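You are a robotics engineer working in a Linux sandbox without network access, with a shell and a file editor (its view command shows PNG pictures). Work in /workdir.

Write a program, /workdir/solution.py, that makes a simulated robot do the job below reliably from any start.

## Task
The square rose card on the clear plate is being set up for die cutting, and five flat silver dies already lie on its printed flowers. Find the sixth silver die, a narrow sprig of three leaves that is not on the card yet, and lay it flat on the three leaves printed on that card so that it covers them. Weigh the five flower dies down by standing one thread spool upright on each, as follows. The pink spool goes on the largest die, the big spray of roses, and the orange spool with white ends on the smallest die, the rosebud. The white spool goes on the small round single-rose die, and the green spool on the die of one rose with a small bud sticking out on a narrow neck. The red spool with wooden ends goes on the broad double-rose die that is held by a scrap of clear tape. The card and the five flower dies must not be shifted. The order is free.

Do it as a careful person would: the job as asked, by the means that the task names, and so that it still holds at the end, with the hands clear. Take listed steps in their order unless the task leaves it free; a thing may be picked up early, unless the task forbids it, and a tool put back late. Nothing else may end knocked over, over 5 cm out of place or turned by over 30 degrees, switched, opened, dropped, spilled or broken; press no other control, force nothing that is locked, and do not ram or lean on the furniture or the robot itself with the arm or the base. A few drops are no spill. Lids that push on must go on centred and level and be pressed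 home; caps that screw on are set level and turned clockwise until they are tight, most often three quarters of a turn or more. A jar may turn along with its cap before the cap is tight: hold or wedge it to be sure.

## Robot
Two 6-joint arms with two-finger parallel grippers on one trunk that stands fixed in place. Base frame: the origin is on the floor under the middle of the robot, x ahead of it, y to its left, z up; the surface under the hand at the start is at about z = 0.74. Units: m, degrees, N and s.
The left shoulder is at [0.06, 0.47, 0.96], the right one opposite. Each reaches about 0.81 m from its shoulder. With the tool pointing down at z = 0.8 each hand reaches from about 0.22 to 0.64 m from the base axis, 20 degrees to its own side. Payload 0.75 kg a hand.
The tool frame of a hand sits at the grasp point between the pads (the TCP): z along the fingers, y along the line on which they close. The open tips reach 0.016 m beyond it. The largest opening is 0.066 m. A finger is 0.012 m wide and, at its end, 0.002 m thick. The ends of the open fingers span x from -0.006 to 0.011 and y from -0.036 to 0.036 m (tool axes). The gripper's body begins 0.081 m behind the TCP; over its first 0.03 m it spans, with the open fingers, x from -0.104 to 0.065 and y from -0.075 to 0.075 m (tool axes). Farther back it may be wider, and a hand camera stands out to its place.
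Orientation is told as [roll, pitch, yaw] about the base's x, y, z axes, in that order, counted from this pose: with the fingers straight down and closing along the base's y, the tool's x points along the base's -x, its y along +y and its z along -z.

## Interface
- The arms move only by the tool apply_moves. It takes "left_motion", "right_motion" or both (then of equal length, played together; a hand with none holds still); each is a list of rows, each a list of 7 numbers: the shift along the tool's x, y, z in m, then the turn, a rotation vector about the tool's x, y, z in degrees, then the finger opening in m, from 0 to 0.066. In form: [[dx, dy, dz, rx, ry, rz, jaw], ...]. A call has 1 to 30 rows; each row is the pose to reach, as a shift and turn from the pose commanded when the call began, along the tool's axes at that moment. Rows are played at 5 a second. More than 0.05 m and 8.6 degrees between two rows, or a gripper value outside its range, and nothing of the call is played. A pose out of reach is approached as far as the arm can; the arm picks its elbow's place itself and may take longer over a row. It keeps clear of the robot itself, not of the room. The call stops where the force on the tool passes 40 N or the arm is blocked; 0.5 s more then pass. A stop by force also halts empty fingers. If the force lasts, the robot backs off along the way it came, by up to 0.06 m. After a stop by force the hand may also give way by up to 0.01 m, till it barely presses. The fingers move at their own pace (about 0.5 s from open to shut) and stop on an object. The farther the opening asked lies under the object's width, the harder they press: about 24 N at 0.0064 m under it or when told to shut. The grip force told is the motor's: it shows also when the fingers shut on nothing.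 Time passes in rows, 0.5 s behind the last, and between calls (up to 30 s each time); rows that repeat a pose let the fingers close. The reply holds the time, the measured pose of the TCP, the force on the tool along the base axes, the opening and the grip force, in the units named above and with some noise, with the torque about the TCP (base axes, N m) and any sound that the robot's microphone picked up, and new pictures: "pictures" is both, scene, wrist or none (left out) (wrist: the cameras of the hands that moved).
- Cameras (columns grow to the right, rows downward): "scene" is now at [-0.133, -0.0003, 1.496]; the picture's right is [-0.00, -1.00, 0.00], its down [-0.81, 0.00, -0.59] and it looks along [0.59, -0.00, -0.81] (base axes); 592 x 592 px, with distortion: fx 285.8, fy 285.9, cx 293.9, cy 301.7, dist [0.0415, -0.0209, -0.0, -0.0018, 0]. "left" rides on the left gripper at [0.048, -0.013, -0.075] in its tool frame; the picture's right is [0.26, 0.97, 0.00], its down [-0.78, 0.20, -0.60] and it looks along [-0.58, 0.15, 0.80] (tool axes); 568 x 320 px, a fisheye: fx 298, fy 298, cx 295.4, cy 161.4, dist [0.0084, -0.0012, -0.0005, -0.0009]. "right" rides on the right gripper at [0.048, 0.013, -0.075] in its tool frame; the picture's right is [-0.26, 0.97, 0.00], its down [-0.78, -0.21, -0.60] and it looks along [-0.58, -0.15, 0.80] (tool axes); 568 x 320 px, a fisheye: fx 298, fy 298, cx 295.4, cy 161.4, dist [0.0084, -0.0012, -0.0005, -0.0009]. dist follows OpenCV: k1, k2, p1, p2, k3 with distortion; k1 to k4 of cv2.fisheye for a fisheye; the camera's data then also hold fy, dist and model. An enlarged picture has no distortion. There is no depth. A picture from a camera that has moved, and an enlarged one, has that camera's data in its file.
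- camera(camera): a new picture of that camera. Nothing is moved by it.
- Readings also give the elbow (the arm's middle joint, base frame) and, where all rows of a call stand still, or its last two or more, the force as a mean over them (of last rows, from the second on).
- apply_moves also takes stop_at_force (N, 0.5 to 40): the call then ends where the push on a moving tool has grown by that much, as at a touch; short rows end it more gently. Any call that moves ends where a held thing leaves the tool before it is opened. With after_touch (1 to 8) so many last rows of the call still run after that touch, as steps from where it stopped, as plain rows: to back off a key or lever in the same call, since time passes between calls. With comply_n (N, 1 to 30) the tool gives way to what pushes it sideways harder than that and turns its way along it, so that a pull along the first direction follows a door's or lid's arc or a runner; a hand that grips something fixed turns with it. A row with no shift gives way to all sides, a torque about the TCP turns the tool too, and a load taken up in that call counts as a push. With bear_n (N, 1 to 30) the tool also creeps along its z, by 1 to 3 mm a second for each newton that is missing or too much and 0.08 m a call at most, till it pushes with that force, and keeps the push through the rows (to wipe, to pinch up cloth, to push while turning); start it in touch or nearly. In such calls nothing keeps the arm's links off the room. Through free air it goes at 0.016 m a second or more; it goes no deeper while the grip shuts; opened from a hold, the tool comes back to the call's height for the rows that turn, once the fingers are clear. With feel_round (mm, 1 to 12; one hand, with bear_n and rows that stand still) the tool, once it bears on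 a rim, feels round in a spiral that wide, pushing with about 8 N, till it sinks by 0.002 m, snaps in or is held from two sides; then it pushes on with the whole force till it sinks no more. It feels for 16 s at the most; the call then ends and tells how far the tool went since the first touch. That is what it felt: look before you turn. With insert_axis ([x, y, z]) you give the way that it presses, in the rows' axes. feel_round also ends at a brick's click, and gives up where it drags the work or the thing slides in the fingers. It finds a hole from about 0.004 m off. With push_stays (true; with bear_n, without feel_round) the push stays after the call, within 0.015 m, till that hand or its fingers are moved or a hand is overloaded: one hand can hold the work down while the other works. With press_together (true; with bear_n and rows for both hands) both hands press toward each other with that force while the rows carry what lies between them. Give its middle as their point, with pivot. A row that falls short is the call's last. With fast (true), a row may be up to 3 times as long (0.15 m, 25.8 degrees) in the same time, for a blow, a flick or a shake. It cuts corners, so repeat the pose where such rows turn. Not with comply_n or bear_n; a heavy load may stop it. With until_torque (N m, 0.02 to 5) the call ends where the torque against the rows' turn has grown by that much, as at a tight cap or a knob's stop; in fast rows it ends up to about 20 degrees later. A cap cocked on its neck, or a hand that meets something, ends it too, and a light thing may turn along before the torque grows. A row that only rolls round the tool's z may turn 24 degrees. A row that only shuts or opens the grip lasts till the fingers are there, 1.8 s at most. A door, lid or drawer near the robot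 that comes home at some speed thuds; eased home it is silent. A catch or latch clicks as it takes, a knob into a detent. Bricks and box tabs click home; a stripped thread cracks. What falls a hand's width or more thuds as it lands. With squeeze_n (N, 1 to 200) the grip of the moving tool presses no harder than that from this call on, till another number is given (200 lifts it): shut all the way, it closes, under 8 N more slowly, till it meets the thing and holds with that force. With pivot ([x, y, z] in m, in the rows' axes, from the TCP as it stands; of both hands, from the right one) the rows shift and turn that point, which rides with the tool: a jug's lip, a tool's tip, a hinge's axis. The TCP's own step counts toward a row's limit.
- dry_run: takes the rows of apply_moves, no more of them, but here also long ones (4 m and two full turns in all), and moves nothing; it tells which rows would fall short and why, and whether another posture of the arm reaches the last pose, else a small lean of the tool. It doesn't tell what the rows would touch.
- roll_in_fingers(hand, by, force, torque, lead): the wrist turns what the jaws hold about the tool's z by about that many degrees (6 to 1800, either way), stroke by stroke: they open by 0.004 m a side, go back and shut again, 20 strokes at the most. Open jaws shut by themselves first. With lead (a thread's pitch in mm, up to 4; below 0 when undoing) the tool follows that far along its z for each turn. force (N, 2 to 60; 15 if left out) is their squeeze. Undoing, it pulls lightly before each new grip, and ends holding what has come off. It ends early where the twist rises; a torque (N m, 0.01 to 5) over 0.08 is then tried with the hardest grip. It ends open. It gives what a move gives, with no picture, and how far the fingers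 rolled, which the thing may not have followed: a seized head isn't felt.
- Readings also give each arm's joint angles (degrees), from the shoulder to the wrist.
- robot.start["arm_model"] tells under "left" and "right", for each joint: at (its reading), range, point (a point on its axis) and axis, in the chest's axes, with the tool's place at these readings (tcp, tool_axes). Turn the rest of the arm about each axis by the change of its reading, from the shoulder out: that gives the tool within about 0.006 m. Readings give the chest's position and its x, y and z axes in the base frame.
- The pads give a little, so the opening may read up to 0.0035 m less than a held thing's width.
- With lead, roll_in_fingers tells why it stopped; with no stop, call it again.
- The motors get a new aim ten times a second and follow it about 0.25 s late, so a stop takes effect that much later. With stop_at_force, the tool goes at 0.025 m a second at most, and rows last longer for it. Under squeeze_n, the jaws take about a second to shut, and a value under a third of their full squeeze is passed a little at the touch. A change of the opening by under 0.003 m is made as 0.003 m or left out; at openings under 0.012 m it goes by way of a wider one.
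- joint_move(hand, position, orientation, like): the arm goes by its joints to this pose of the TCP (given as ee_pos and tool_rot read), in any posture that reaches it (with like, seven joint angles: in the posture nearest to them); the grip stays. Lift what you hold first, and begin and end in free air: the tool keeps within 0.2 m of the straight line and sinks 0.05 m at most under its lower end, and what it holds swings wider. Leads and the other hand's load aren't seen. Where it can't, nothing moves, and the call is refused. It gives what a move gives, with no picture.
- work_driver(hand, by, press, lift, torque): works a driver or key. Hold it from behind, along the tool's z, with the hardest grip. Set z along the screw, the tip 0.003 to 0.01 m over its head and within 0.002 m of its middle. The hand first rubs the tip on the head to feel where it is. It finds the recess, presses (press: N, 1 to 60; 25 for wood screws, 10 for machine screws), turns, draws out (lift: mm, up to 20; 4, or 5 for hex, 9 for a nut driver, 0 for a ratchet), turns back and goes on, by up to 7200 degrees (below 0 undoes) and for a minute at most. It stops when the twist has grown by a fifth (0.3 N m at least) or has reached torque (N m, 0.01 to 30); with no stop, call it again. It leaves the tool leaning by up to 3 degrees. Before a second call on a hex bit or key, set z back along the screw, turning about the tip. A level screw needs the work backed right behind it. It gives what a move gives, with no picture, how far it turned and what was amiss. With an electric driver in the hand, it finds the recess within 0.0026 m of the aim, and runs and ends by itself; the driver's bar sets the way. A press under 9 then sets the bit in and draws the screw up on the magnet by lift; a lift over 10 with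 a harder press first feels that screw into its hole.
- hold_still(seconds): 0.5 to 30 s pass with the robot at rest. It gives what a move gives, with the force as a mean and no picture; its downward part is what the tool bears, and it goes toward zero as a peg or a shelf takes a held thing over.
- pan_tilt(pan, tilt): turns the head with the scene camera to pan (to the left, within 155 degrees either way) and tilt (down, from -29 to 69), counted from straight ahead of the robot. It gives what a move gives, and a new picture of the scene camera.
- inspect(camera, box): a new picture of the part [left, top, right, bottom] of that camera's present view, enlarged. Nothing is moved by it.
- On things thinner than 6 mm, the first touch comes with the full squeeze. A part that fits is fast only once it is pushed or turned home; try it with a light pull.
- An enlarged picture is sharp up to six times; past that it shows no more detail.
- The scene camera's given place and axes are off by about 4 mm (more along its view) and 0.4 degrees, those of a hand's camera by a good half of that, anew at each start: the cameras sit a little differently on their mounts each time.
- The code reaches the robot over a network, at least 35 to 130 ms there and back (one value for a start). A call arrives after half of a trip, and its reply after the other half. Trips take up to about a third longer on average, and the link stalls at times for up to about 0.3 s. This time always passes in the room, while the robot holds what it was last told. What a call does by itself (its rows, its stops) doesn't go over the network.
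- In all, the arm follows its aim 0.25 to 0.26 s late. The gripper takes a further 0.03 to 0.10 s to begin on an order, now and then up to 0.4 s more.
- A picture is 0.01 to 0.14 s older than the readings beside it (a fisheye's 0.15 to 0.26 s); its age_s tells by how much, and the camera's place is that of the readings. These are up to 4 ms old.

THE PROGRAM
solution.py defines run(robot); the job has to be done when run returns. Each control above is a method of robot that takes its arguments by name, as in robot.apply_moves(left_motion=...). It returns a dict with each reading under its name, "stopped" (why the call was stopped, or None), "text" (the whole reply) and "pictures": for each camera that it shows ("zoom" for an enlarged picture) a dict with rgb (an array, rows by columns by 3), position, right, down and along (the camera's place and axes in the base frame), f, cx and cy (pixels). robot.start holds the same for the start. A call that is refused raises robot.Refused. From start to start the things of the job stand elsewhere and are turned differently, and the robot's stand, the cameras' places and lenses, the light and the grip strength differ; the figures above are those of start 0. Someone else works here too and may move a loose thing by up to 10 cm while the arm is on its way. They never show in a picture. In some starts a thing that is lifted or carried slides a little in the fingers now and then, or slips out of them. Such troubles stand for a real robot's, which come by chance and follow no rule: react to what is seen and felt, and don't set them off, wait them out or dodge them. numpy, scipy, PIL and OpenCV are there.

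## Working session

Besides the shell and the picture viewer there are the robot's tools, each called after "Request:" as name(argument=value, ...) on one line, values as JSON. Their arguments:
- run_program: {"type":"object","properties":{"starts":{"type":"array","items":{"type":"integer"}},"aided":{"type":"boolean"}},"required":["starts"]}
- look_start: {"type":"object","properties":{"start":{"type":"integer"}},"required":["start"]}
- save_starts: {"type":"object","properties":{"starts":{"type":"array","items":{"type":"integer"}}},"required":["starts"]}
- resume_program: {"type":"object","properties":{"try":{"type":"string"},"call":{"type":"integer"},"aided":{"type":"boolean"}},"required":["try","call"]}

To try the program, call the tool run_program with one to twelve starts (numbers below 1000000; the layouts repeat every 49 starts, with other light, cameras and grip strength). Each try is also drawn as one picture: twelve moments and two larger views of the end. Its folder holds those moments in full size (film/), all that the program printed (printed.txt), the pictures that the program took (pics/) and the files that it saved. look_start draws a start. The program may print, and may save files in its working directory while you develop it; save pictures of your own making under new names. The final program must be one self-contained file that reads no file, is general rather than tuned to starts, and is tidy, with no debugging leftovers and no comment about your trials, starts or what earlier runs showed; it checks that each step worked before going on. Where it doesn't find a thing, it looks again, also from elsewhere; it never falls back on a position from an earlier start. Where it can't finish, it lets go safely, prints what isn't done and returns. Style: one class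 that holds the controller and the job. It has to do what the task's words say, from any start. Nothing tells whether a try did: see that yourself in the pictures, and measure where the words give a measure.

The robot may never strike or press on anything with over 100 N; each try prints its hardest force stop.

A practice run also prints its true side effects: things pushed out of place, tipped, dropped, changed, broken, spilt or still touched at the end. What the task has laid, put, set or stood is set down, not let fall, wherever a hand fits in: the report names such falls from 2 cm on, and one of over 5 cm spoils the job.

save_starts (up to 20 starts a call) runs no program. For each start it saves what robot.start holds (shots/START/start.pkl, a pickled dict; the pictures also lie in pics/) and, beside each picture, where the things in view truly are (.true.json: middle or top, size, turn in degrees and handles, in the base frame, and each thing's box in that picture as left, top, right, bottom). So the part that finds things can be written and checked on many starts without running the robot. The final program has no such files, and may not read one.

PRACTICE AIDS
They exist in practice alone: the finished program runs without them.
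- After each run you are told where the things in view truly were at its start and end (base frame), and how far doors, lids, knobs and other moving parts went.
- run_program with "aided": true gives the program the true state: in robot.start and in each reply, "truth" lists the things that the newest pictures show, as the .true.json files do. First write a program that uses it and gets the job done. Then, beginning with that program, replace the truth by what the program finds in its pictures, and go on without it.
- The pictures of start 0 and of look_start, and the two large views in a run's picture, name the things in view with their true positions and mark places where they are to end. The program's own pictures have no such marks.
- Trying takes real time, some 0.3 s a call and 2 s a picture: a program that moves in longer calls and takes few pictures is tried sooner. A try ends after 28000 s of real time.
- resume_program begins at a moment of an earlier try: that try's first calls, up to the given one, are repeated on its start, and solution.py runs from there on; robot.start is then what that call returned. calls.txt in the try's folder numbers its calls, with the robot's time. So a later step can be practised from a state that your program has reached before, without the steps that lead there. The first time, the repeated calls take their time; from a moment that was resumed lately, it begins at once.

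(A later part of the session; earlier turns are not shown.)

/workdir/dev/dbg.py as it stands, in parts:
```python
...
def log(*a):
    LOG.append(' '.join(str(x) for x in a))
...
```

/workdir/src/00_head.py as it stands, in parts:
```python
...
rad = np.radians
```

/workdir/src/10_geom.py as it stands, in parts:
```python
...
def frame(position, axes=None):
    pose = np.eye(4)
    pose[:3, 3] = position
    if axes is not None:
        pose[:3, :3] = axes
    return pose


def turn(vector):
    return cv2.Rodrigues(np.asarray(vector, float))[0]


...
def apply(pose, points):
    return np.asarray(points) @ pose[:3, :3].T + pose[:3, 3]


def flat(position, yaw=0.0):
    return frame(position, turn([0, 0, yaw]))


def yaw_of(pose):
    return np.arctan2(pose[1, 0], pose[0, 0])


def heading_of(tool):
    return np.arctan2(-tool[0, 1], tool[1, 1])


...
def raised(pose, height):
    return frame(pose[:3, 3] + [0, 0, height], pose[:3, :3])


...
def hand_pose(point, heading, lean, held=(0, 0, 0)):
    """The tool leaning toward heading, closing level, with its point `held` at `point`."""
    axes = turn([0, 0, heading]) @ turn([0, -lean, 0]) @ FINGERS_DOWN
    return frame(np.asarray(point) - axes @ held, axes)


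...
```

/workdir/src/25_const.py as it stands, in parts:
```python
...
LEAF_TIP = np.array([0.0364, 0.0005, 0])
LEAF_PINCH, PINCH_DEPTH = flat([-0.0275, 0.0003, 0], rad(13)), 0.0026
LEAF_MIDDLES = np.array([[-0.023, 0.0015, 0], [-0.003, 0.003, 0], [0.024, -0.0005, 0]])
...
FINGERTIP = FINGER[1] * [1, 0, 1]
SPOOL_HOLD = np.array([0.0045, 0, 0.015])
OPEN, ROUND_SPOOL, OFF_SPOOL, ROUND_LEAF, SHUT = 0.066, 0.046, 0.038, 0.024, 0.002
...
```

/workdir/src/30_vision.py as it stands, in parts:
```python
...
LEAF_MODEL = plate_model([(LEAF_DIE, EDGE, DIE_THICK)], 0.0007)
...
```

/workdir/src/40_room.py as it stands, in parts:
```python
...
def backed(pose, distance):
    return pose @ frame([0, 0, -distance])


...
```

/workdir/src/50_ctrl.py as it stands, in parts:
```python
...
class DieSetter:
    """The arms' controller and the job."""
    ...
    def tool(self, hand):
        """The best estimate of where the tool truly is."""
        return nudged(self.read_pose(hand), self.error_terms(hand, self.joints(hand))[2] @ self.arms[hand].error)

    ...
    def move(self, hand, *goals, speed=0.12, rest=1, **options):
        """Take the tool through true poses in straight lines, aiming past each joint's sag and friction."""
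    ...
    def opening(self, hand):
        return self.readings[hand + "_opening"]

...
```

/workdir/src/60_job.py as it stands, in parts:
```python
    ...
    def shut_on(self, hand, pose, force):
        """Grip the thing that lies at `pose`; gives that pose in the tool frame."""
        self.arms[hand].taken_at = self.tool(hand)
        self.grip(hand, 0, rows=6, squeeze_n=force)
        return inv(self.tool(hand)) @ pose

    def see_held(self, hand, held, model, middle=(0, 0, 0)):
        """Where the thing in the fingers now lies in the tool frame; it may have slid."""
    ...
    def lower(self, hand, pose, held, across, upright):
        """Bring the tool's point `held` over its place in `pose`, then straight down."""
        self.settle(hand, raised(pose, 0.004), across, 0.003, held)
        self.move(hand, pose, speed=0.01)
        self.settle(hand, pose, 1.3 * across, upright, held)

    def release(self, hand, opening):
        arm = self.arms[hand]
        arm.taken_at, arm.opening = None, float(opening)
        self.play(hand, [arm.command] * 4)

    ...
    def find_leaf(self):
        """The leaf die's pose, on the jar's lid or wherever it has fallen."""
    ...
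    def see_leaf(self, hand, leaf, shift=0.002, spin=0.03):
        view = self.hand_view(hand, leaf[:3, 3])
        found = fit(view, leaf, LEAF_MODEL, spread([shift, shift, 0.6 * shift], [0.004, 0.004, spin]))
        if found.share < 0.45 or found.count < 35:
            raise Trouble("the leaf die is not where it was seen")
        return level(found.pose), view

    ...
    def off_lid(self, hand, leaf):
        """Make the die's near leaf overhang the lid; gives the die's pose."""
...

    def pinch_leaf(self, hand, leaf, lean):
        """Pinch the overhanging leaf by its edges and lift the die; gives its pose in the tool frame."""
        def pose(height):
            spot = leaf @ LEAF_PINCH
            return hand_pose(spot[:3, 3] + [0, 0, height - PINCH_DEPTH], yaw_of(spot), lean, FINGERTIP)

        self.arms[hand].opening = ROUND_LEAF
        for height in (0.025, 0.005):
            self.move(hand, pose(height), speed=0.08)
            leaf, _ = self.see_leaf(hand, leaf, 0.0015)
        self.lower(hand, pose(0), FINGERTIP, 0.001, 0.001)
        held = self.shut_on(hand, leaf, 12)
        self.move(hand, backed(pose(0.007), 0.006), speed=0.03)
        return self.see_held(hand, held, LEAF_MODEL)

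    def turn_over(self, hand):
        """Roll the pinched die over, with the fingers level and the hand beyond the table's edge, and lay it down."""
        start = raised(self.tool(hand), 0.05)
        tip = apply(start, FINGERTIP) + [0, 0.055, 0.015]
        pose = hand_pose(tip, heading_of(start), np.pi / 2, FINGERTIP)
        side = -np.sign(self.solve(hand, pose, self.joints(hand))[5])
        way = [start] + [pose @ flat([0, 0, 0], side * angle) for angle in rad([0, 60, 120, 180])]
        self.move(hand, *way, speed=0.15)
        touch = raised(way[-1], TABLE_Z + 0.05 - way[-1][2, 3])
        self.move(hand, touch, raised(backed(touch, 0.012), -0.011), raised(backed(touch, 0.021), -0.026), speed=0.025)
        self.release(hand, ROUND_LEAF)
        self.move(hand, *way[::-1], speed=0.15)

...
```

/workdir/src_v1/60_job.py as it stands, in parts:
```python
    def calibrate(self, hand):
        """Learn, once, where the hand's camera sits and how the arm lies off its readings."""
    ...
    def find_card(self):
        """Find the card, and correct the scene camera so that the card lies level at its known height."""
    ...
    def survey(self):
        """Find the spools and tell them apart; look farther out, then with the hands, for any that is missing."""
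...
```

```bash
cd /workdir && r=036_start9; awk '/see_overhang/{n++} n>=2' runs/$r/log.txt | awk '/see_fallen/{print; exit} {print}' | grep -v " lid \|to \[ 320" | cut -c1-150 | head -80
```

```text
  see_overhang c31 t50 [10.5  1.4  0.1]
  move c32 t52 r to [ 476.  -261.9  878.7] miss [-0.8 -1.1  0.2] h41 l22
   #28 leaf 0.83 n217 d [-0.2 -1.   0.1] [-0.1 -0.  -0.2] at [ 499.4 -251.4  837. ] yaw 27.8 tilt 0.1
  move c34 t55 r to [ 476.3 -262.8  858.9] miss [-1.1 -0.6  1.7] h41 l22
   #29 leaf 0.84 n221 d [-0.8 -0.3 -0.1] [0.  0.2 0.1] at [ 498.9 -252.   836.8] yaw 27.9 tilt 0.2
  settle c36 t56 r to [ 475.8 -263.4  857.7] miss [-0.5  0.8  2.3] h41 l22
  move c37 t58 r to [ 475.8 -263.4  853.7] miss [-1.1  0.5 -1.8] h41 l22
  settle c40 t61 r to [ 475.8 -263.4  853.7] miss [0.9 0.3 0.8] h41 l22
      TRUE leaf trio die (0.501, -0.257, 0.838, -85.0, 10)
  grip c41 t63 ('right', 0) 0.0
      TRUE leaf trio die (0.501, -0.257, 0.837, -83.0, 0)
  move c42 t65 r to [ 474.1 -264.9  866.3] miss [-1.1  0.4 -1.5] h41 l22
PRINT the right hand does not hold its load
  grip c43 t67 ('right', 0) 0.0
survey c46 t69 w(359,206) r(322,94) o(295,-9) p(300,163) g(303,-157)
   #36 leaf 0.92 n241 d [ 0.5  0.2 -0.6] [0.4 0.4 0.4] at [ 492.3 -251.1  835.4] yaw 35.4 tilt 0.6
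   #37 leaf 0.40 n106 d [ 3.5 -0.9 -0.1] [-0.2  0.  -2. ] at [ 204.6 -225.3  835.9] yaw 93.0 tilt 0.2
   #38 leaf 0.43 n112 d [ 0.4 -2.3 -0.9] [ 0.3  0.2 -8.9] at [ 206.3 -222.   836.9] yaw -81.1 tilt 179.7
  move c48 t80 r to [ 473.  -264.8  908.2] miss [ 1.8  3.3 -1.4] h35 l10
   #44 leaf 0.88 n231 d [-2.8  1.2  1.6] [0.  0.  0.2] at [ 489.4 -251.8  837. ] yaw 35.5 tilt 0.0
  see_overhang c49 t80 [19.8 -4.8  0. ]
  move c50 t84 r to [ 468.  -266.1  878.9] miss [-1.1  1.3 -0.6] h49 l22
   #46 leaf 0.88 n230 d [-0.7 -1.5 -0.5] [-0.1 -0.  -0.2] at [ 489.7 -253.4  836.5] yaw 35.3 tilt 0.1
  move c52 t86 r to [ 468.3 -267.7  858.4] miss [-1.8 -0.8  1.7] h48 l22
   #47 leaf 0.82 n215 d [ 0.1  0.4 -0.2] [-0.  -0.1  0. ] at [ 489.5 -253.   836.3] yaw 35.4 tilt 0.1
  settle c54 t87 r to [ 468.1 -267.3  857.2] miss [0.5 0.3 2.7] h48 l22
  move c55 t89 r to [ 468.1 -267.3  853.2] miss [-0.1 -1.2 -1.8] h48 l22
  settle c59 t94 r to [ 468.1 -267.3  853.2] miss [0.7 0.4 0.6] h48 l22
      TRUE leaf trio die (0.499, -0.253, 0.837, -74.0, 8)
  grip c60 t96 ('right', 0) 0.0
      TRUE leaf trio die (0.499, -0.253, 0.837, -73.0, 0)
  move c61 t98 r to [ 466.7 -269.   865.8] miss [-0.6  0.9  0. ] h48 l22
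PRINT the right hand does not hold its load
  grip c62 t100 ('right', 0) 0.0
survey c65 t102 w(359,206) r(322,94) o(295,-9) p(300,163) g(303,-157)
   #54 leaf 0.92 n242 d [ 0.4  0.2 -0.7] [0.4 0.3 0.3] at [ 490.9 -246.4  835.3] yaw 45.3 tilt 0.5
   #55 leaf 0.46 n120 d [ 8.1 -1.1 -0.8] [-0.2  0.1 -1.5] at [ 204.4 -219.5  835.2] yaw 93.5 tilt 0.2
   #56 leaf 0.40 n106 d [ 0.  -2.  -0.7] [-0.  -0.1  4.8] at [ 206.  -222.8  836.7] yaw -94.8 tilt 179.9
  move c67 t114 r to [ 474.3 -263.2  908.1] miss [ 3.9 -0.2  2.7] h45 l10
   #62 leaf 0.87 n229 d [-3.5  2.1  1.8] [0.  0.  0.4] at [ 487.  -247.4  837. ] yaw 45.7 tilt 0.0
  see_overhang c68 t114 [ 16.8 -12.8  -0.2]
  move c69 t116 r to [ 468.5 -265.3  878.9] miss [-0.9 -0.4 -0.5] h59 l22
   #64 leaf 0.89 n234 d [-0.5 -1.5  0. ] [-0.1 -0.1 -0.1] at [ 487.7 -248.8  837. ] yaw 45.7 tilt 0.1
  move c71 t118 r to [ 469.2 -266.7  858.9] miss [-0.4 -1.2  1.3] h59 l22
   #65 leaf 0.82 n216 d [-0.1  0.4 -0.5] [-0.  -0.  -0.1] at [ 487.3 -248.6  836.6] yaw 45.6 tilt 0.0
  settle c74 t121 r to [ 468.8 -266.4  857.5] miss [ 0.6 -0.7  1.2] h59 l22
  move c75 t123 r to [ 468.8 -266.4  853.5] miss [ 0.6 -0.2  1.3] h59 l22
  settle c78 t127 r to [ 468.8 -266.4  853.5] miss [-0.2 -0.7 -0.5] h59 l22
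      TRUE leaf trio die (0.463, -0.183, 0.741, -76.0, 180)
      TRUE thread spool (0.311, -0.162, 0.762, 130.0, 0)
  grip c79 t129 ('right', 0) 0.0
  move c80 t131 r to [ 467.6 -268.4  866.1] miss [0.7 0.5 0.6] h59 l22
PRINT the right hand does not hold its load
  grip c81 t132 ('right', 0) 0.0
survey c84 t135 w(359,206) r(322,94) o(295,-9) p(300,163) g(303,-157)
   #72 leaf 0.44 n116 d [ 0.3 -2.2  0.5] [-0.  -0.2 -6.5] at [ 206.1 -230.5  836.5] yaw 93.5 tilt 0.2
   #78 leaf 0.65 n171 d [-1.   0.7  0.1] [ 0.   0.4 -0.3] at [ 454.7 -176.8  740.2] yaw 165.3 tilt 179.6
find_edge c86 t135 (np.float64(0.386),) -0.3262892541071404
  move c87 t147 r to [ 431.4 -194.1  890. ] miss [0.1 1.8 0.2] h37 l5
   #80 leaf 0.33 n86 d [ 0.2 -0.7 -0.9] [-0.   0.1 -1.5] at [ 476.6 -184.6  740.4] yaw 8.5 tilt 0.1
   #81 leaf 0.41 n107 d [-1.8  1.9  4.7] [ 0.4  0.5 -1. ] at [ 453.4 -175.5  736.6] yaw 166.0 tilt 179.3
PRINT the fallen leaf die is not where it was seen
survey c91 t150 w(359,206) r(322,94) o(295,-9) p(300,163) g(303,-157)
   #88 leaf 0.42 n110 d [ 1.3 -0.6 -0. ] [ 0.1  0.1 -4.4] at [ 204.5 -226.2  836. ] yaw 90.6 tilt 0.1
   #94 leaf 0.64 n167 d [-1.   0.7  0.1] [ 0.   0.5 -0.3] at [ 454.8 -176.8  740.2] yaw 165.3 tilt 179.5
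find_edge c93 t150 (np.float64(0.386),) -0.3262892541071404
  move c94 t162 r to [ 431.4 -194.1  890. ] miss [-1.  -0.5  1.7] h37 l5
   #96 leaf 0.36 n94 d [-0.2 -0.7 -1.1] [ 0.   0.2 -1.3] at [ 476.3 -184.7  740.2] yaw 8.7 tilt 0.2
   #97 leaf 0.41 n107 d [-1.5  1.6  5. ] [ 0.5  0.5 -1. ] at [ 453.1 -175.6  736.3] yaw 166.0 tilt 179.3
PRINT the fallen leaf die is not where it was seen
survey c98 t165 w(359,206) r(322,94) o(295,-9) p(300,163) g(303,-157)
   #110 leaf 0.67 n176 d [-1.1  0.7  0.1] [ 0.   0.5 -0.3] at [ 454.8 -176.8  740.2] yaw 165.3 tilt 179.5
find_edge c100 t165 (np.float64(0.386),) -0.3262892541071404
  move c101 t177 r to [ 431.5 -194.2  890. ] miss [ 1.4 -1.5  0.6] h37 l5
   #112 leaf 0.35 n92 d [-0.2 -0.6 -1.1] [-0.   0.  -1.6] at [ 476.3 -184.7  740.2] yaw 8.4 tilt 0.0
   #113 leaf 0.44 n114 d [-0.7  1.5  3.3] [ 0.3  0.5 -0.9] at [ 452.3 -175.6  738. ] yaw 165.9 tilt 179.5
PRINT the fallen leaf die is not where it was seen
survey c105 t180 w(359,206) r(322,94) o(295,-9) p(300,163) g(303,-157)
route c105 t180 white left cost 5.9 [  30.  -111.5] [529.5  -7.2 746.5]
  move c106 t185 l to [443.8  44.8 886.7] miss [-1.8 -0.9 -0.3] h-48 l20
```

```bash
cd /workdir && python - <<'EOF'
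p='src/25_const.py'; s=open(p).read()
s=s.replace("LEAF_PINCH, PINCH_DEPTH = flat([-0.0275, 0.0003, 0], rad(13)), 0.0026","LEAF_PINCH = flat([-0.0253, 0.0011, 0], rad(13))")
s=s.replace("SPOOL_HOLD = np.array([0.0045, 0, 0.015])","SPOOL_HOLD, LEAF_HOLD = np.array([0.0045, 0, 0.015]), np.array([0.003, 0, 0.013])\nPINCH_N = 12")
open(p,'w').write(s)
p='src/60_job.py'; s=open(p).read()
a=s.index('    def pinch_leaf('); b=s.index('    def turn_over(')
s=s[:a]+'''    def pinch_leaf(self, hand, leaf, lean):
        """Pinch the overhanging leaf by its edges and lift the die; gives its pose in the tool frame."""
        def pose(height):
            spot = raised(leaf @ LEAF_PINCH, height)
            return hand_pose(spot[:3, 3], yaw_of(spot), lean, LEAF_HOLD)

        self.arms[hand].opening = ROUND_LEAF
        for height in (0.028, 0.009):
            self.move(hand, pose(height), speed=0.08)
            leaf, _ = self.see_leaf(hand, leaf, 0.0015)
        self.lower(hand, pose(0), LEAF_HOLD, 0.001, 0.0012)
        held = self.shut_on(hand, leaf, PINCH_N)
        self.move(hand, backed(pose(0.007), 0.006), speed=0.03)
        return self.see_held(hand, held, LEAF_MODEL)

'''+s[b:]
open(p,'w').write(s)
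EOF
cat > dev/x7.py <<'EOF'

def _run(robot):
    global LEAF_HOLD, PINCH_N
    J = DieSetter(robot); hand = 'right'
    J.find_card(); J.survey(); leaf = J.find_leaf(); J.calibrate(hand)
    leaf = J.off_lid(hand, leaf); home = flat(J.jar + turn([0, 0, rad(28)]) @ [-0.0092, -0.0015, 0], rad(28))
    for hold, force in (((3, 12), 6), ((3, 12), 12), ((3, 13), 6), ((3, 13), 12), ((5, 13), 6), ((5, 13), 12), ((4, 14), 6), ((4, 14), 12), ((4, 15), 6), ((4, 15), 12)):
        LEAF_HOLD, PINCH_N = np.array([hold[0], 0, hold[1]]) / 1000, force
        try:
            held = J.pinch_leaf(hand, leaf, rad(22))
            P = J.tool(hand) @ held
            log('RESULT', hold, force, 'open %.1f' % (1000 * J.opening(hand)), 'pinch at', apply(held, LEAF_PINCH[:3, 3]) * 1000, 'up', P[:3, 2] * 57.3, 'yaw %.1f' % np.degrees(yaw_of(P) - heading_of(J.tool(hand))))
            J.move(hand, raised(home, 0.006) @ inv(held), speed=0.03)
            J.lower(hand, raised(home, 0.0015) @ inv(held), held[:3, 3], 0.001, 0.0012)
            J.release(hand, ROUND_LEAF); J.move(hand, backed(J.tool(hand), 0.03), speed=0.05)
        except Trouble as t:
            log('RESULT', hold, force, t); J.release(hand, ROUND_LEAF)
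        try: leaf = J.off_lid(hand, home)
        except Trouble as t: log('RESULT lost'); break
EOF
./build.sh dev/dbg.py dev/x7.py
```

```text
(no output)
```

Request:
run_program(starts=[9,15], aided=true)

```text
start 9: the program ran to its end; ended at 349 s after 241 calls; force stops 0; side effects: none; picture: runs/037_start9/film.png
truly, at the start (base frame, m): leaf trio die middle [0.521, -0.251, 0.837], turned -90.0 degrees; leaves printed on the pink topper top [0.525, -0.056, 0.746], turned -92.0 degrees; thread spool middle [0.309, 0.158, 0.762], turned -41.0 degrees; rose spray die middle [0.47, 0.021, 0.746], turned -92.0 degrees; thread spool middle [0.311, -0.162, 0.762], turned 131.0 degrees; rose and bud die middle [0.444, -0.038, 0.746], turned -92.0 degrees; thread spool middle [0.331, 0.089, 0.762], turned 56.0 degrees; double rose die middle [0.528, 0.043, 0.746], turned -92.0 degrees; thread spool middle [0.369, 0.201, 0.762], turned -88.0 degrees; single rose die middle [0.54, -0.014, 0.746], turned -92.0 degrees; thread spool middle [0.304, -0.014, 0.762], turned 78.0 degrees; rosebud die middle [0.492, -0.048, 0.746], turned -92.0 degrees; lamp head middle [0.627, 0.163, 1.196], turned to -0.0 degrees (shut 0.0, open 60.0); brown non-stick liner middle [0.474, 0.034, 0.74], turned -90.0 degrees; scored cutting plate middle [0.468, 0.001, 0.744], turned -91.0 degrees; pink rose topper card middle [0.489, 0.001, 0.746], turned -92.0 degrees
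truly, at the end (base frame, m): leaf trio die middle [0.499, -0.254, 0.837], turned -79.0 degrees; leaves printed on the pink topper top [0.525, -0.056, 0.746], turned -92.0 degrees; thread spool middle [0.309, 0.158, 0.762], turned -41.0 degrees; rose spray die middle [0.47, 0.021, 0.746], turned -92.0 degrees; thread spool middle [0.311, -0.162, 0.762], turned 131.0 degrees; rose and bud die middle [0.444, -0.038, 0.746], turned -92.0 degrees; thread spool middle [0.331, 0.089, 0.762], turned 56.0 degrees; double rose die middle [0.528, 0.043, 0.746], turned -92.0 degrees; thread spool middle [0.369, 0.201, 0.762], turned -88.0 degrees; single rose die middle [0.54, -0.014, 0.746], turned -92.0 degrees; thread spool middle [0.304, -0.014, 0.762], turned 78.0 degrees; rosebud die middle [0.492, -0.048, 0.746], turned -92.0 degrees; bead jar lid middle [0.52, -0.25, 0.829], turned -90.0 degrees; bead jar middle [0.52, -0.25, 0.786], turned -90.0 degrees; frosted plastic shim middle [0.34, 0.424, 0.74], turned -52.0 degrees; pink rose topper card middle [0.489, 0.001, 0.746], turned -92.0 degrees
truly, parts that move: lamp head turns from 0 (shut) to 60 (open) degrees: -0 at the start, -0 to -0 on the way, -0 at the end

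start 15: the program ran to its end; ended at 318 s after 225 calls; force stops 0; side effects: none; picture: runs/037_start15/film.png
truly, at the start (base frame, m): leaf trio die middle [0.571, -0.301, 0.837], turned -90.0 degrees; leaves printed on the pink topper top [0.575, -0.106, 0.746], turned -92.0 degrees; thread spool middle [0.397, 0.192, 0.762], turned 112.0 degrees; rose spray die middle [0.52, -0.029, 0.746], turned -92.0 degrees; thread spool middle [0.367, -0.222, 0.762], turned 9.0 degrees; rose and bud die middle [0.494, -0.088, 0.746], turned -92.0 degrees; thread spool middle [0.367, 0.071, 0.762], turned -94.0 degrees; double rose die middle [0.578, -0.007, 0.746], turned -92.0 degrees; thread spool middle [0.482, 0.156, 0.762], turned 138.0 degrees; single rose die middle [0.59, -0.064, 0.746], turned -92.0 degrees; thread spool middle [0.353, -0.064, 0.762], turned -140.0 degrees; rosebud die middle [0.542, -0.098, 0.746], turned -92.0 degrees; brown non-stick liner middle [0.524, -0.016, 0.74], turned -90.0 degrees; scored cutting plate middle [0.518, -0.049, 0.744], turned -91.0 degrees; pink rose topper card middle [0.539, -0.049, 0.746], turned -92.0 degrees; pink silicone mat middle [0.558, -0.038, 0.741], turned -90.0 degrees
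truly, at the end (base frame, m): leaf trio die middle [0.562, -0.304, 0.837], turned -91.0 degrees; leaves printed on the pink topper top [0.575, -0.106, 0.746], turned -92.0 degrees; thread spool middle [0.397, 0.192, 0.762], turned 112.0 degrees; rose spray die middle [0.52, -0.029, 0.746], turned -92.0 degrees; thread spool middle [0.367, -0.222, 0.762], turned 9.0 degrees; rose and bud die middle [0.494, -0.088, 0.746], turned -92.0 degrees; thread spool middle [0.367, 0.071, 0.762], turned -94.0 degrees; double rose die middle [0.578, -0.007, 0.746], turned -92.0 degrees; thread spool middle [0.482, 0.156, 0.762], turned 138.0 degrees; single rose die middle [0.59, -0.064, 0.746], turned -92.0 degrees; thread spool middle [0.353, -0.064, 0.762], turned -140.0 degrees; rosebud die middle [0.542, -0.098, 0.746], turned -92.0 degrees; bead jar lid middle [0.57, -0.3, 0.829], turned -90.0 degrees; bead jar middle [0.57, -0.3, 0.786], turned -90.0 degrees; frosted plastic shim middle [0.391, 0.374, 0.74], turned -52.0 degrees; pink rose topper card middle [0.539, -0.049, 0.746], turned -92.0 degrees
```

```bash
cd /workdir && for r in runs/037_*; do echo == $r; grep "RESULT\|TRUE bead\|STOPPED\|see_overhang" $r/log.txt | cut -c1-150; done
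```

```text
== runs/037_start15
  see_overhang c21 t33 [-0.4  1.6  0.2]
  see_overhang c32 t48 [10.3  1.7 -0.2]
RESULT (3, 12) 6 open 12.2 pinch at [ 1.5 -0.2 12.4] up [-0.5  0.7 57.3] yaw -14.2
  see_overhang c47 t70 [9.9 0.  0.2]
RESULT (3, 12) 12 open 11.9 pinch at [ 3.2  0.3 10.7] up [-1.1  1.9 57.3] yaw -12.7
  see_overhang c69 t100 [ 9.6 -0.6 -0.2]
RESULT (3, 13) 6 open 12.2 pinch at [ 1.1 -0.1 13.5] up [-0.4  0.2 57.3] yaw -13.1
  see_overhang c92 t131 [10.2  1.2  0.2]
RESULT (3, 13) 12 open 12.2 pinch at [ 1.5 -0.1 12.7] up [-0.6  0.1 57.3] yaw -13.1
  see_overhang c110 t156 [10.4  1.1  0.1]
RESULT (5, 13) 6 open 12.6 pinch at [ 3.8  0.1 12.6] up [-1.3  1.3 57.3] yaw -14.7
  see_overhang c129 t183 [9.  0.4 0.3]
RESULT (5, 13) 12 open 12.2 pinch at [ 4.6  0.2 12.3] up [-1.1  1.4 57.3] yaw -15.1
  see_overhang c145 t206 [ 9.6 -0.7 -0.3]
RESULT (4, 14) 6 open 12.2 pinch at [ 3.   0.2 14. ] up [-0.7  1.7 57.3] yaw -11.7
  see_overhang c163 t232 [ 9.1 -0.1  0.2]
RESULT (4, 14) 12 open 12.2 pinch at [ 3.2 -0.1 15. ] up [-0.6 -0.1 57.3] yaw -13.9
  see_overhang c185 t262 [11.   0.  -0.1]
RESULT (4, 15) 6 open 12.6 pinch at [ 2.8  0.2 13.4] up [-2.1  0.4 57.3] yaw -16.7
  see_overhang c201 t285 [8.5 0.5 0.3]
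RESULT (4, 15) 12 open 12.2 pinch at [ 2.9  0.2 12.7] up [-1.1  1.3 57.3] yaw -11.7
      TRUE bead jar lid (0.57, -0.3, 0.829, -91.0, 0)
  see_overhang c225 t318 [8.1 0.4 0.2]
== runs/037_start9
  see_overhang c21 t35 [-0.3  1.6  0.2]
  see_overhang c35 t56 [10.4  1.6  0.1]
RESULT (3, 12) 6 open 12.4 pinch at [ 1.5 -0.1 15. ] up [ 0.1  0.1 57.3] yaw -13.5
  see_overhang c56 t85 [10.9 -0.1 -0. ]
RESULT (3, 12) 12 open 12.1 pinch at [ 2.5 -0.  15. ] up [ 0.3 -0.2 57.3] yaw -13.1
  see_overhang c81 t120 [10.   0.1  0.1]
RESULT (3, 13) 6 open 12.1 pinch at [ 2.2 -0.1 12.2] up [-0.3 -0.4 57.3] yaw -13.3
  see_overhang c104 t152 [10.5  0.6  0.1]
RESULT (3, 13) 12 open 12.1 pinch at [ 0.8 -0.1 14.1] up [-0.5  0.5 57.3] yaw -14.1
  see_overhang c123 t180 [10.8  0.5  0.1]
RESULT (5, 13) 6 open 12.4 pinch at [ 3.3 -0.  13.4] up [ 0.1  0.7 57.3] yaw -11.6
  see_overhang c143 t209 [10.3  0.6  0.1]
RESULT (5, 13) 12 open 12.1 pinch at [ 4.3 -0.1 13.3] up [-0.2 -0.5 57.3] yaw -12.5
  see_overhang c162 t237 [11.   1.7  0. ]
RESULT (4, 14) 6 open 12.4 pinch at [ 2.2 -0.  15.4] up [ 0.   0.5 57.3] yaw -11.5
  see_overhang c183 t267 [9.5 1.3 0.1]
RESULT (4, 14) 12 open 12.1 pinch at [ 2.6 -0.  14.3] up [ 0.   0.1 57.3] yaw -12.1
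  see_overhang c202 t294 [9.3 0.5 0.1]
RESULT (4, 15) 6 open 12.4 pinch at [ 2.7 -0.  15.3] up [-0.3  0.2 57.3] yaw -12.3
  see_overhang c223 t324 [10.1  1.4 -0. ]
   STOPPED 236 stopped in row 4 (right hand): the held thing left the tool; the commanded pose is now the measured one
RESULT (4, 15) 12 the right arm was stopped: stopped in row 4 (right hand): the held thing left the tool; the commanded pose is now the measured one
  see_overhang c241 t348 [18.  -9.7  0. ]
```

```bash
cd /workdir && awk '/see_overhang/{n++} n==2' runs/037_start9/log.txt | cut -c1-150 | head -24; echo ....; awk '/see_overhang/{n++} n==11' runs/037_start9/log.txt | cut -c1-150 | head -16
```

```text
  see_overhang c35 t56 [10.4  1.6  0.1]
  move c36 t58 r to [ 474.9 -262.   877.3] miss [-0.7  2.   0.2] h40 l22
   #28 leaf 0.82 n214 d [-0.  -0.8 -0.4] [-0.1  0.  -0.1] at [ 499.6 -251.3  836.6] yaw 26.7 tilt 0.1
  move c38 t61 r to [ 475.2 -262.7  857.9] miss [0.7 0.  1.7] h40 l22
   #29 leaf 0.84 n220 d [-0.6 -0.2  0.1] [0.  0.3 0.1] at [ 499.2 -251.7  836.8] yaw 26.8 tilt 0.3
  settle c40 t62 r to [ 474.8 -263.2  853. ] miss [ 0.3 -0.3 -0.6] h40 l22
  move c41 t64 r to [ 474.8 -263.2  849. ] miss [0.3 0.  1.5] h40 l22
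  settle c44 t68 r to [ 474.8 -263.2  849. ] miss [ 0.5  0.5 -1. ] h40 l22
  grip c45 t70 ('right', 0) 0.0124
      TRUE leaf trio die (0.51, -0.256, 0.847, -92.0, 0)
  move c46 t72 r to [ 473.1 -264.6  861.6] miss [-0.8 -0.7  0.8] h40 l22
   #30 leaf 0.72 n135 d [ 1.8  0.1 -1.1] [-0.1  0.1 -0.3] at [ 500.3 -250.9  846.2] yaw 26.5 tilt 0.2
   #31 leaf 0.71 n135 d [ 2.1  0.1 -1.3] [ 0.1 -0.1 -0.3] at [ 500.6 -250.7  846. ] yaw 26.5 tilt 0.2
  see_held c47 t72 [-21.   -7.   24.2] [-21.7   0.1 -53. ] 0.0124
RESULT (3, 12) 6 open 12.4 pinch at [ 1.5 -0.1 15. ] up [ 0.1  0.1 57.3] yaw -13.5
      TRUE leaf trio die (0.511, -0.256, 0.842, -91.0, 1)
  move c48 t73 r to [ 474.3 -263.7  857.5] miss [-0.1  0.9  1.7] h42 l22
  settle c48 t73 r to [ 474.3 -263.7  857. ] miss [-0.1  0.9  1.2] h42 l22
      TRUE leaf trio die (0.511, -0.256, 0.838, -91.0, 1)
  move c49 t75 r to [ 474.3 -263.7  853. ] miss [-0.1  0.2  1.1] h42 l22
      TRUE leaf trio die (0.511, -0.254, 0.838, -91.0, 1)
      TRUE leaf trio die (0.51, -0.256, 0.837, -91.0, 0)
      TRUE leaf trio die (0.51, -0.255, 0.839, -91.0, 1)
  settle c52 t79 r to [ 474.3 -263.7  853. ] miss [ 0.5 -0.3  0.4] h42 l22
....
  see_overhang c223 t324 [10.1  1.4 -0. ]
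  move c224 t326 r to [ 475.5 -262.7  880.2] miss [-0.7  1.   0.7] h41 l22
   #82 leaf 0.88 n230 d [ 0.3 -0.3 -0.2] [-0.1  0.  -0. ] at [ 500.1 -250.6  836.6] yaw 28.3 tilt 0.1
  move c226 t329 r to [ 475.9 -262.8  861. ] miss [0.9 0.4 0.9] h41 l22
   #83 leaf 0.83 n217 d [-0.9 -0.5  0.3] [ 0.   0.3 -0. ] at [ 499.6 -251.4  836.9] yaw 28.3 tilt 0.3
  settle c231 t334 r to [ 475.3 -263.7  856.3] miss [-0.2  0.   1. ] h41 l22
  move c232 t336 r to [ 475.3 -263.7  852.3] miss [0.  0.2 2.5] h41 l22
  settle c234 t338 r to [ 475.3 -263.7  852.3] miss [ 0.2  0.  -0.3] h41 l22
  grip c235 t340 ('right', 0) 0.0121
      TRUE leaf trio die (0.499, -0.254, 0.837, -79.0, 0)
   STOPPED 236 stopped in row 4 (right hand): the held thing left the tool; the commanded pose is now the measured one
RESULT (4, 15) 12 the right arm was stopped: stopped in row 4 (right hand): the held thing left the tool; the commanded pose is now the measured one
  release c237 t344 ('right', 0.024) 0.0239
  move c238 t346 r to [ 465.5 -273.1  890. ] miss [-2.  -0.9 -9. ] h41 l22
  move c240 t348 r to [ 479.5 -261.1  910. ] miss [-0.5  0.8  0.5] h28 l10
   #84 leaf 0.85 n224 d [-10.1   7.2  -0.5] [ 0.  0. 12.] at [ 488.1 -248.4  836.6] yaw 40.0 tilt 0.0
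```

```bash
cd /workdir && for r in runs/020_* runs/035_* runs/036_* runs/037_*; do echo $r $(grep -m1 "0.002)" $r/log.txt | awk '{print $NF}') $(grep "see_overhang" $r/log.txt | sed -n 2p | cut -d'[' -f2) $(awk '/0.002\)/{n++} n==1' $r/log.txt | grep "settle\|move" | sed -n 2,3p | sed 's/.*miss//' | tr '\n' ' '); done; awk '/0.002\)/{n++} n==1' runs/036_start10/log.txt | head -14 | cut -c1-140
```

```text
runs/020_start6 0.0029 8.8 1.4 0. ] [-0.7 0.5 0.6] h29 l8 [-0.5 0.3 1.1] h29 l8
runs/020_start7 0.0022 10.2 1.6 -0.4] [ 0.6 0.1 -0.8] h29 l8 [0. 0.2 1.9] h29 l8
runs/020_start8 0.0014 10.5 1.6 -0.2] [0.2 0. 0.9] h30 l22 [ 0.3 -0. 2.1] h30 l22
runs/020_start9 0.0012 9. 1.6 0. ] [0.1 0.3 0.2] h29 l8 [-1.2 0.4 1.4] h29 l8
runs/035_start15 0.001 11.5 1.4 -0.4] [-0.4 -0.7 0.4] h29 l15 [ 0.8 -0.8 2.2] h29 l15
runs/035_start21 0.0011 11.3 -0.4 -0.3] [ 0.4 -0.7 0.5] h29 l30 [-0.6 -0.4 1.6] h29 l30
runs/035_start6 0.0029 17.4 -0.7 0.2] [-0.5 -0.4 -0.1] h29 l15 [-0.4 0.6 0.7] h29 l15
runs/036_start10 0.0028 16. 3.5 0.2] [0.2 0.6 0.7] h29 l15 [0.5 0.7 0.7] h29 l15
runs/036_start11 0.0019 9.4 1.6 -0.3] [-0.8 -0.9 -0.3] h29 l8 [0.7 0.8 2.8] h29 l8
runs/036_start15 0.001 9.7 1.8 0.2] [ 0.7 -0.3 -0.5] h29 l15 [1.3 0.1 3. ] h29 l15
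runs/036_start21 0.0011 11.3 -5. -0.4] [0.8 0.9 1.5] h29 l30 [0.6 0.7 3.5] h29 l30
runs/036_start6 0.0029 10.8 1.3 -0.2] [0.8 0.3 0. ] h29 l15 [ 0.2 -0.1 0.1] h29 l15
runs/036_start9 0.0012 10.5 1.4 0.1] [-0.1 0.4 -0.2] h29 l8 [-0.8 -0.6 1.1] h29 l8
runs/037_start15 0.001 10.3 1.7 -0.2] [ 0.8 -0.4 0.3] h29 l15 [1. 0.3 3.4] h29 l15
runs/037_start9 0.0012 10.4 1.6 0.1] [ 0. 0.2 -0.2] h30 l8 [-0.9 -0.2 1. ] h30 l8
  grip c23 t37 ('right', 0.002) 0.0028
   #24 leaf 0.80 n80 d [ 0.8  0.6 -0.8] [0.1 0.1 0.7] at [ 523.7 -249.5  834.4] yaw 29.4 tilt 0.2
  move c25 t39 r to [ 564.  -226.2  851.1] miss [0.1 0.4 0.8] h29 l15
   #25 leaf 0.66 n83 d [ 0.1  0.1 -0.1] [ 0.1  0.1 -0.1] at [ 523.7 -249.3  834.3] yaw 29.3 tilt 0.1
  settle c26 t39 r to [ 564.1 -226.1  851. ] miss [0.2 0.6 0.7] h29 l15
      TRUE leaf trio die (0.506, -0.259, 0.837, -98.0, 0)
  move c27 t42 r to [ 553.7 -231.9  851.5] miss [0.5 0.7 0.7] h29 l15
  move c31 t47 r to [ 564.1 -226.1  881. ] miss [0.9 0.4 0.9] h29 l15
  move c32 t49 r to [ 494.4 -265.8  907.2] miss [-0.7 -0.4  0.5] h29 l10
   #26 leaf 0.86 n226 d [-8.  -0.2  0.9] [-0.   0.1 -8.5] at [ 508.1 -258.3  835.3] yaw 20.8 tilt 0.1
   #27 lid 0.66 n79 d [-0.3  0.   0.2] [ 0.   0.1 -0. ] at [ 521.8 -249.3  835.4] yaw -0.0 tilt 0.1
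  see_overhang c33 t49 [16.   3.5  0.2]
  move c34 t52 r to [ 483.8 -266.7  877.2] miss [-1.  -0.1 -0.3] h34 l22
   #28 leaf 0.81 n211 d [-0.1  1.3 -0.3] [0.  0.2 0.5] at [ 507.6 -257.1  834.9] yaw 21.4 tilt 0.2
```

```bash
cd /workdir && cat build.sh && wc -l src/* dev/*.py && cat src/00_head.py src/10_geom.py src/25_const.py
```

```text
#!/bin/bash
cd /workdir; cat src/*.py "$@" > solution.py; python3 -m py_compile solution.py
    18 src/00_head.py
   108 src/10_geom.py
    52 src/20_shapes.py
    42 src/25_const.py
   297 src/30_vision.py
    85 src/40_room.py
   290 src/50_ctrl.py
    93 src/55_look.py
   419 src/60_job.py
     8 dev/all.py
    19 dev/cardmap.py
    40 dev/cardmap2.py
    24 dev/cardmap3.py
    65 dev/dbg.py
    22 dev/e1.py
    26 dev/e2.py
    30 dev/e3.py
    45 dev/e4.py
    20 dev/e5.py
    13 dev/e6.py
    23 dev/e7.py
     9 dev/fin.py
    88 dev/lib.py
    12 dev/mont.py
    29 dev/ov.py
    14 dev/show.py
     6 dev/sum.py
    13 dev/t1.py
    27 dev/t10.py
    33 dev/t11.py
    19 dev/t12.py
    15 dev/t13.py
    31 dev/t14.py
    22 dev/t15.py
    16 dev/t16.py
    21 dev/t17.py
    41 dev/t18.py
    14 dev/t19.py
    16 dev/t2.py
    23 dev/t20.py
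    23 dev/t21.py
    15 dev/t22.py
    22 dev/t3.py
    29 dev/t4.py
    10 dev/t5.py
    64 dev/t6.py
    12 dev/t7.py
    11 dev/t8.py
    21 dev/t9.py
   119 dev/vis.py
    20 dev/x1.py
    15 dev/x2.py
    18 dev/x3.py
    31 dev/x4.py
     8 dev/x5.py
    21 dev/x6.py
    19 dev/x7.py
  2646 total
"""Lay the leaf die on the card's printed leaves and stand a thread spool on each flower die.

The scene camera finds the things roughly. The hand cameras then fit outline models to the edges
in their pictures, which tells where the fingers truly are and what they hold.
Poses are 4x4 matrices, twists are [shift, rotation vector]; units are m and rad unless named.
"""
from itertools import islice
from types import SimpleNamespace

import cv2
import numpy as np
from numpy.linalg import inv, norm
from scipy.ndimage import gaussian_filter1d
from scipy.optimize import linear_sum_assignment
from scipy.spatial.transform import Rotation

cv2.setNumThreads(1)
rad = np.radians


# ---------------------------------------------------------------- geometry

def frame(position, axes=None):
    pose = np.eye(4)
    pose[:3, 3] = position
    if axes is not None:
        pose[:3, :3] = axes
    return pose


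def turn(vector):
    return cv2.Rodrigues(np.asarray(vector, float))[0]


def turn_of(axes):
    return Rotation.from_matrix(axes).as_rotvec()


def twist(six):
    return frame(six[:3], turn(six[3:]))


def twist_of(pose):
    return np.r_[pose[:3, 3], turn_of(pose[:3, :3])]


def nudged(pose, six):
    """The pose shifted, and turned about its own origin, along the base axes."""
    return frame(pose[:3, 3] + six[:3], turn(six[3:]) @ pose[:3, :3])


def gap(goal, pose):
    """The nudge that takes pose to goal."""
    return np.r_[goal[:3, 3] - pose[:3, 3], turn_of(goal[:3, :3] @ pose[:3, :3].T)]


def adjoint(pose):
    axes = pose[:3, :3]
    matrix = np.kron(np.eye(2), axes)
    matrix[:3, 3:] = np.cross(np.eye(3), pose[:3, 3]) @ axes
    return matrix


def apply(pose, points):
    return np.asarray(points) @ pose[:3, :3].T + pose[:3, 3]


def flat(position, yaw=0.0):
    return frame(position, turn([0, 0, yaw]))


def yaw_of(pose):
    return np.arctan2(pose[1, 0], pose[0, 0])


def heading_of(tool):
    return np.arctan2(-tool[0, 1], tool[1, 1])


FACE_UP, FACE_DOWN = np.eye(3), np.diag([1.0, -1.0, -1.0])


def face_up(pose):
    return pose[2, 2] > 0


def level(pose):
    return frame(pose[:3, 3], turn([0, 0, yaw_of(pose)]) @ (FACE_UP if face_up(pose) else FACE_DOWN))


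def turns(degrees, face=FACE_UP):
    """The axes of a flat thing at every so many degrees of yaw."""
    return [turn([0, 0, yaw]) @ face for yaw in rad(np.arange(0, 360, degrees))]


def wrap(angle):
    return (angle + np.pi) % (2 * np.pi) - np.pi


def raised(pose, height):
    return frame(pose[:3, 3] + [0, 0, height], pose[:3, :3])


def spread(shift, angle):
    """Covariance of a twist from its standard deviations (one or three of each)."""
    return np.diag(np.r_[np.broadcast_to(shift, 3), np.broadcast_to(angle, 3)] ** 2)


FINGERS_DOWN = np.diag([-1.0, 1.0, -1.0])


def hand_pose(point, heading, lean, held=(0, 0, 0)):
    """The tool leaning toward heading, closing level, with its point `held` at `point`."""
    axes = turn([0, 0, heading]) @ turn([0, -lean, 0]) @ FINGERS_DOWN
    return frame(np.asarray(point) - axes @ held, axes)


def outline(text):
    """A counter-clockwise polygon in m from pairs in mm."""
    points = np.array([pair.split(",") for pair in text.split()], float) / 1000
    return points if cv2.contourArea(np.float32(points), True) > 0 else points[::-1]


def centroid(polygon):
    moments = cv2.moments(np.float32(polygon * 1000))
    return np.array([moments["m10"], moments["m01"]]) / moments["m00"] / 1000

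TABLE_Z = 0.7403
CARD_Z = 0.7457
CARD_HALF = 0.0762
DIE_THICK = 0.0008
LID_RADIUS, LID_Z, JAR_RADIUS = 0.0248, 0.836, 0.031

# The leaf die's x runs along the sprig. It is pushed at its far tip and pinched across its near leaf.
LEAF = "leaf"
LEAF_ON_CARD = flat([0.0384, -0.0555, 0], rad(28))
LEAF_SEEN = 130
LEAF_TIP = np.array([0.0364, 0.0005, 0])
LEAF_PINCH = flat([-0.0253, 0.0011, 0], rad(13))
LEAF_MIDDLES = np.array([[-0.023, 0.0015, 0], [-0.003, 0.003, 0], [0.024, -0.0005, 0]])

SPOOL_RADIUS, SPOOL_HEIGHT, THREAD_RADIUS = 0.014, 0.043, 0.0123
SPOOL_MIDDLE = np.array([0, 0, SPOOL_HEIGHT / 2])
# A spool's rims as (radius, height): top, hole, under the top flange, the thread's lower end, two of the foot.
SPOOL_RIMS = [(0.014, 0.042), (0.003, 0.043), (0.0139, 0.0387), (0.0123, 0.0073), (0.014, 0.0042), (0.014, 0.001)]
# Each spool's die and tints (see spool_tints), the farthest die first.
SPOOLS = {
    "white": ("single rose", (0.08, -0.05, 0.02)),
    "red": ("double rose", (0.98, -0.09, 0.52)),
    "orange": ("rosebud", (0.6, -0.68, 0.03)),
    "pink": ("rose spray", (0.48, 0.13, 0.02)),
    "green": ("rose and bud", (-0.5, -0.52, 0.03)),
}

# The shut finger's silhouette in the tool frame: outer edge, the tip's two corners, far edge.
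FINGER = np.array([[12.7, 11.5, -4.1], [9.0, 0.15, 17.4], [-1.1, -0.1, 16.7], [-13.6, 3.3, -18.5]]) / 1000
FINGERTIP = FINGER[1] * [1, 0, 1]
SPOOL_HOLD, LEAF_HOLD = np.array([0.0045, 0, 0.015]), np.array([0.003, 0, 0.013])
PINCH_N = 12
OPEN, ROUND_SPOOL, OFF_SPOOL, ROUND_LEAF, SHUT = 0.066, 0.046, 0.038, 0.024, 0.002
HANDS = ("right", "left")
JOINTS = [0, 1, 3, 4, 5, 6]
UPPER_ARM, FOREARM, WRIST_TO_TCP, WRIST_REACH = 0.306, 0.3, 0.2, 0.592
PLATFORM_X, PLATFORM_Z = 0.18, 0.84
CLEAR_Z = 0.89
IMPOSSIBLE = 100
RELAY_X, RELAY_COST = -0.172, 3
TRIES = 6
```

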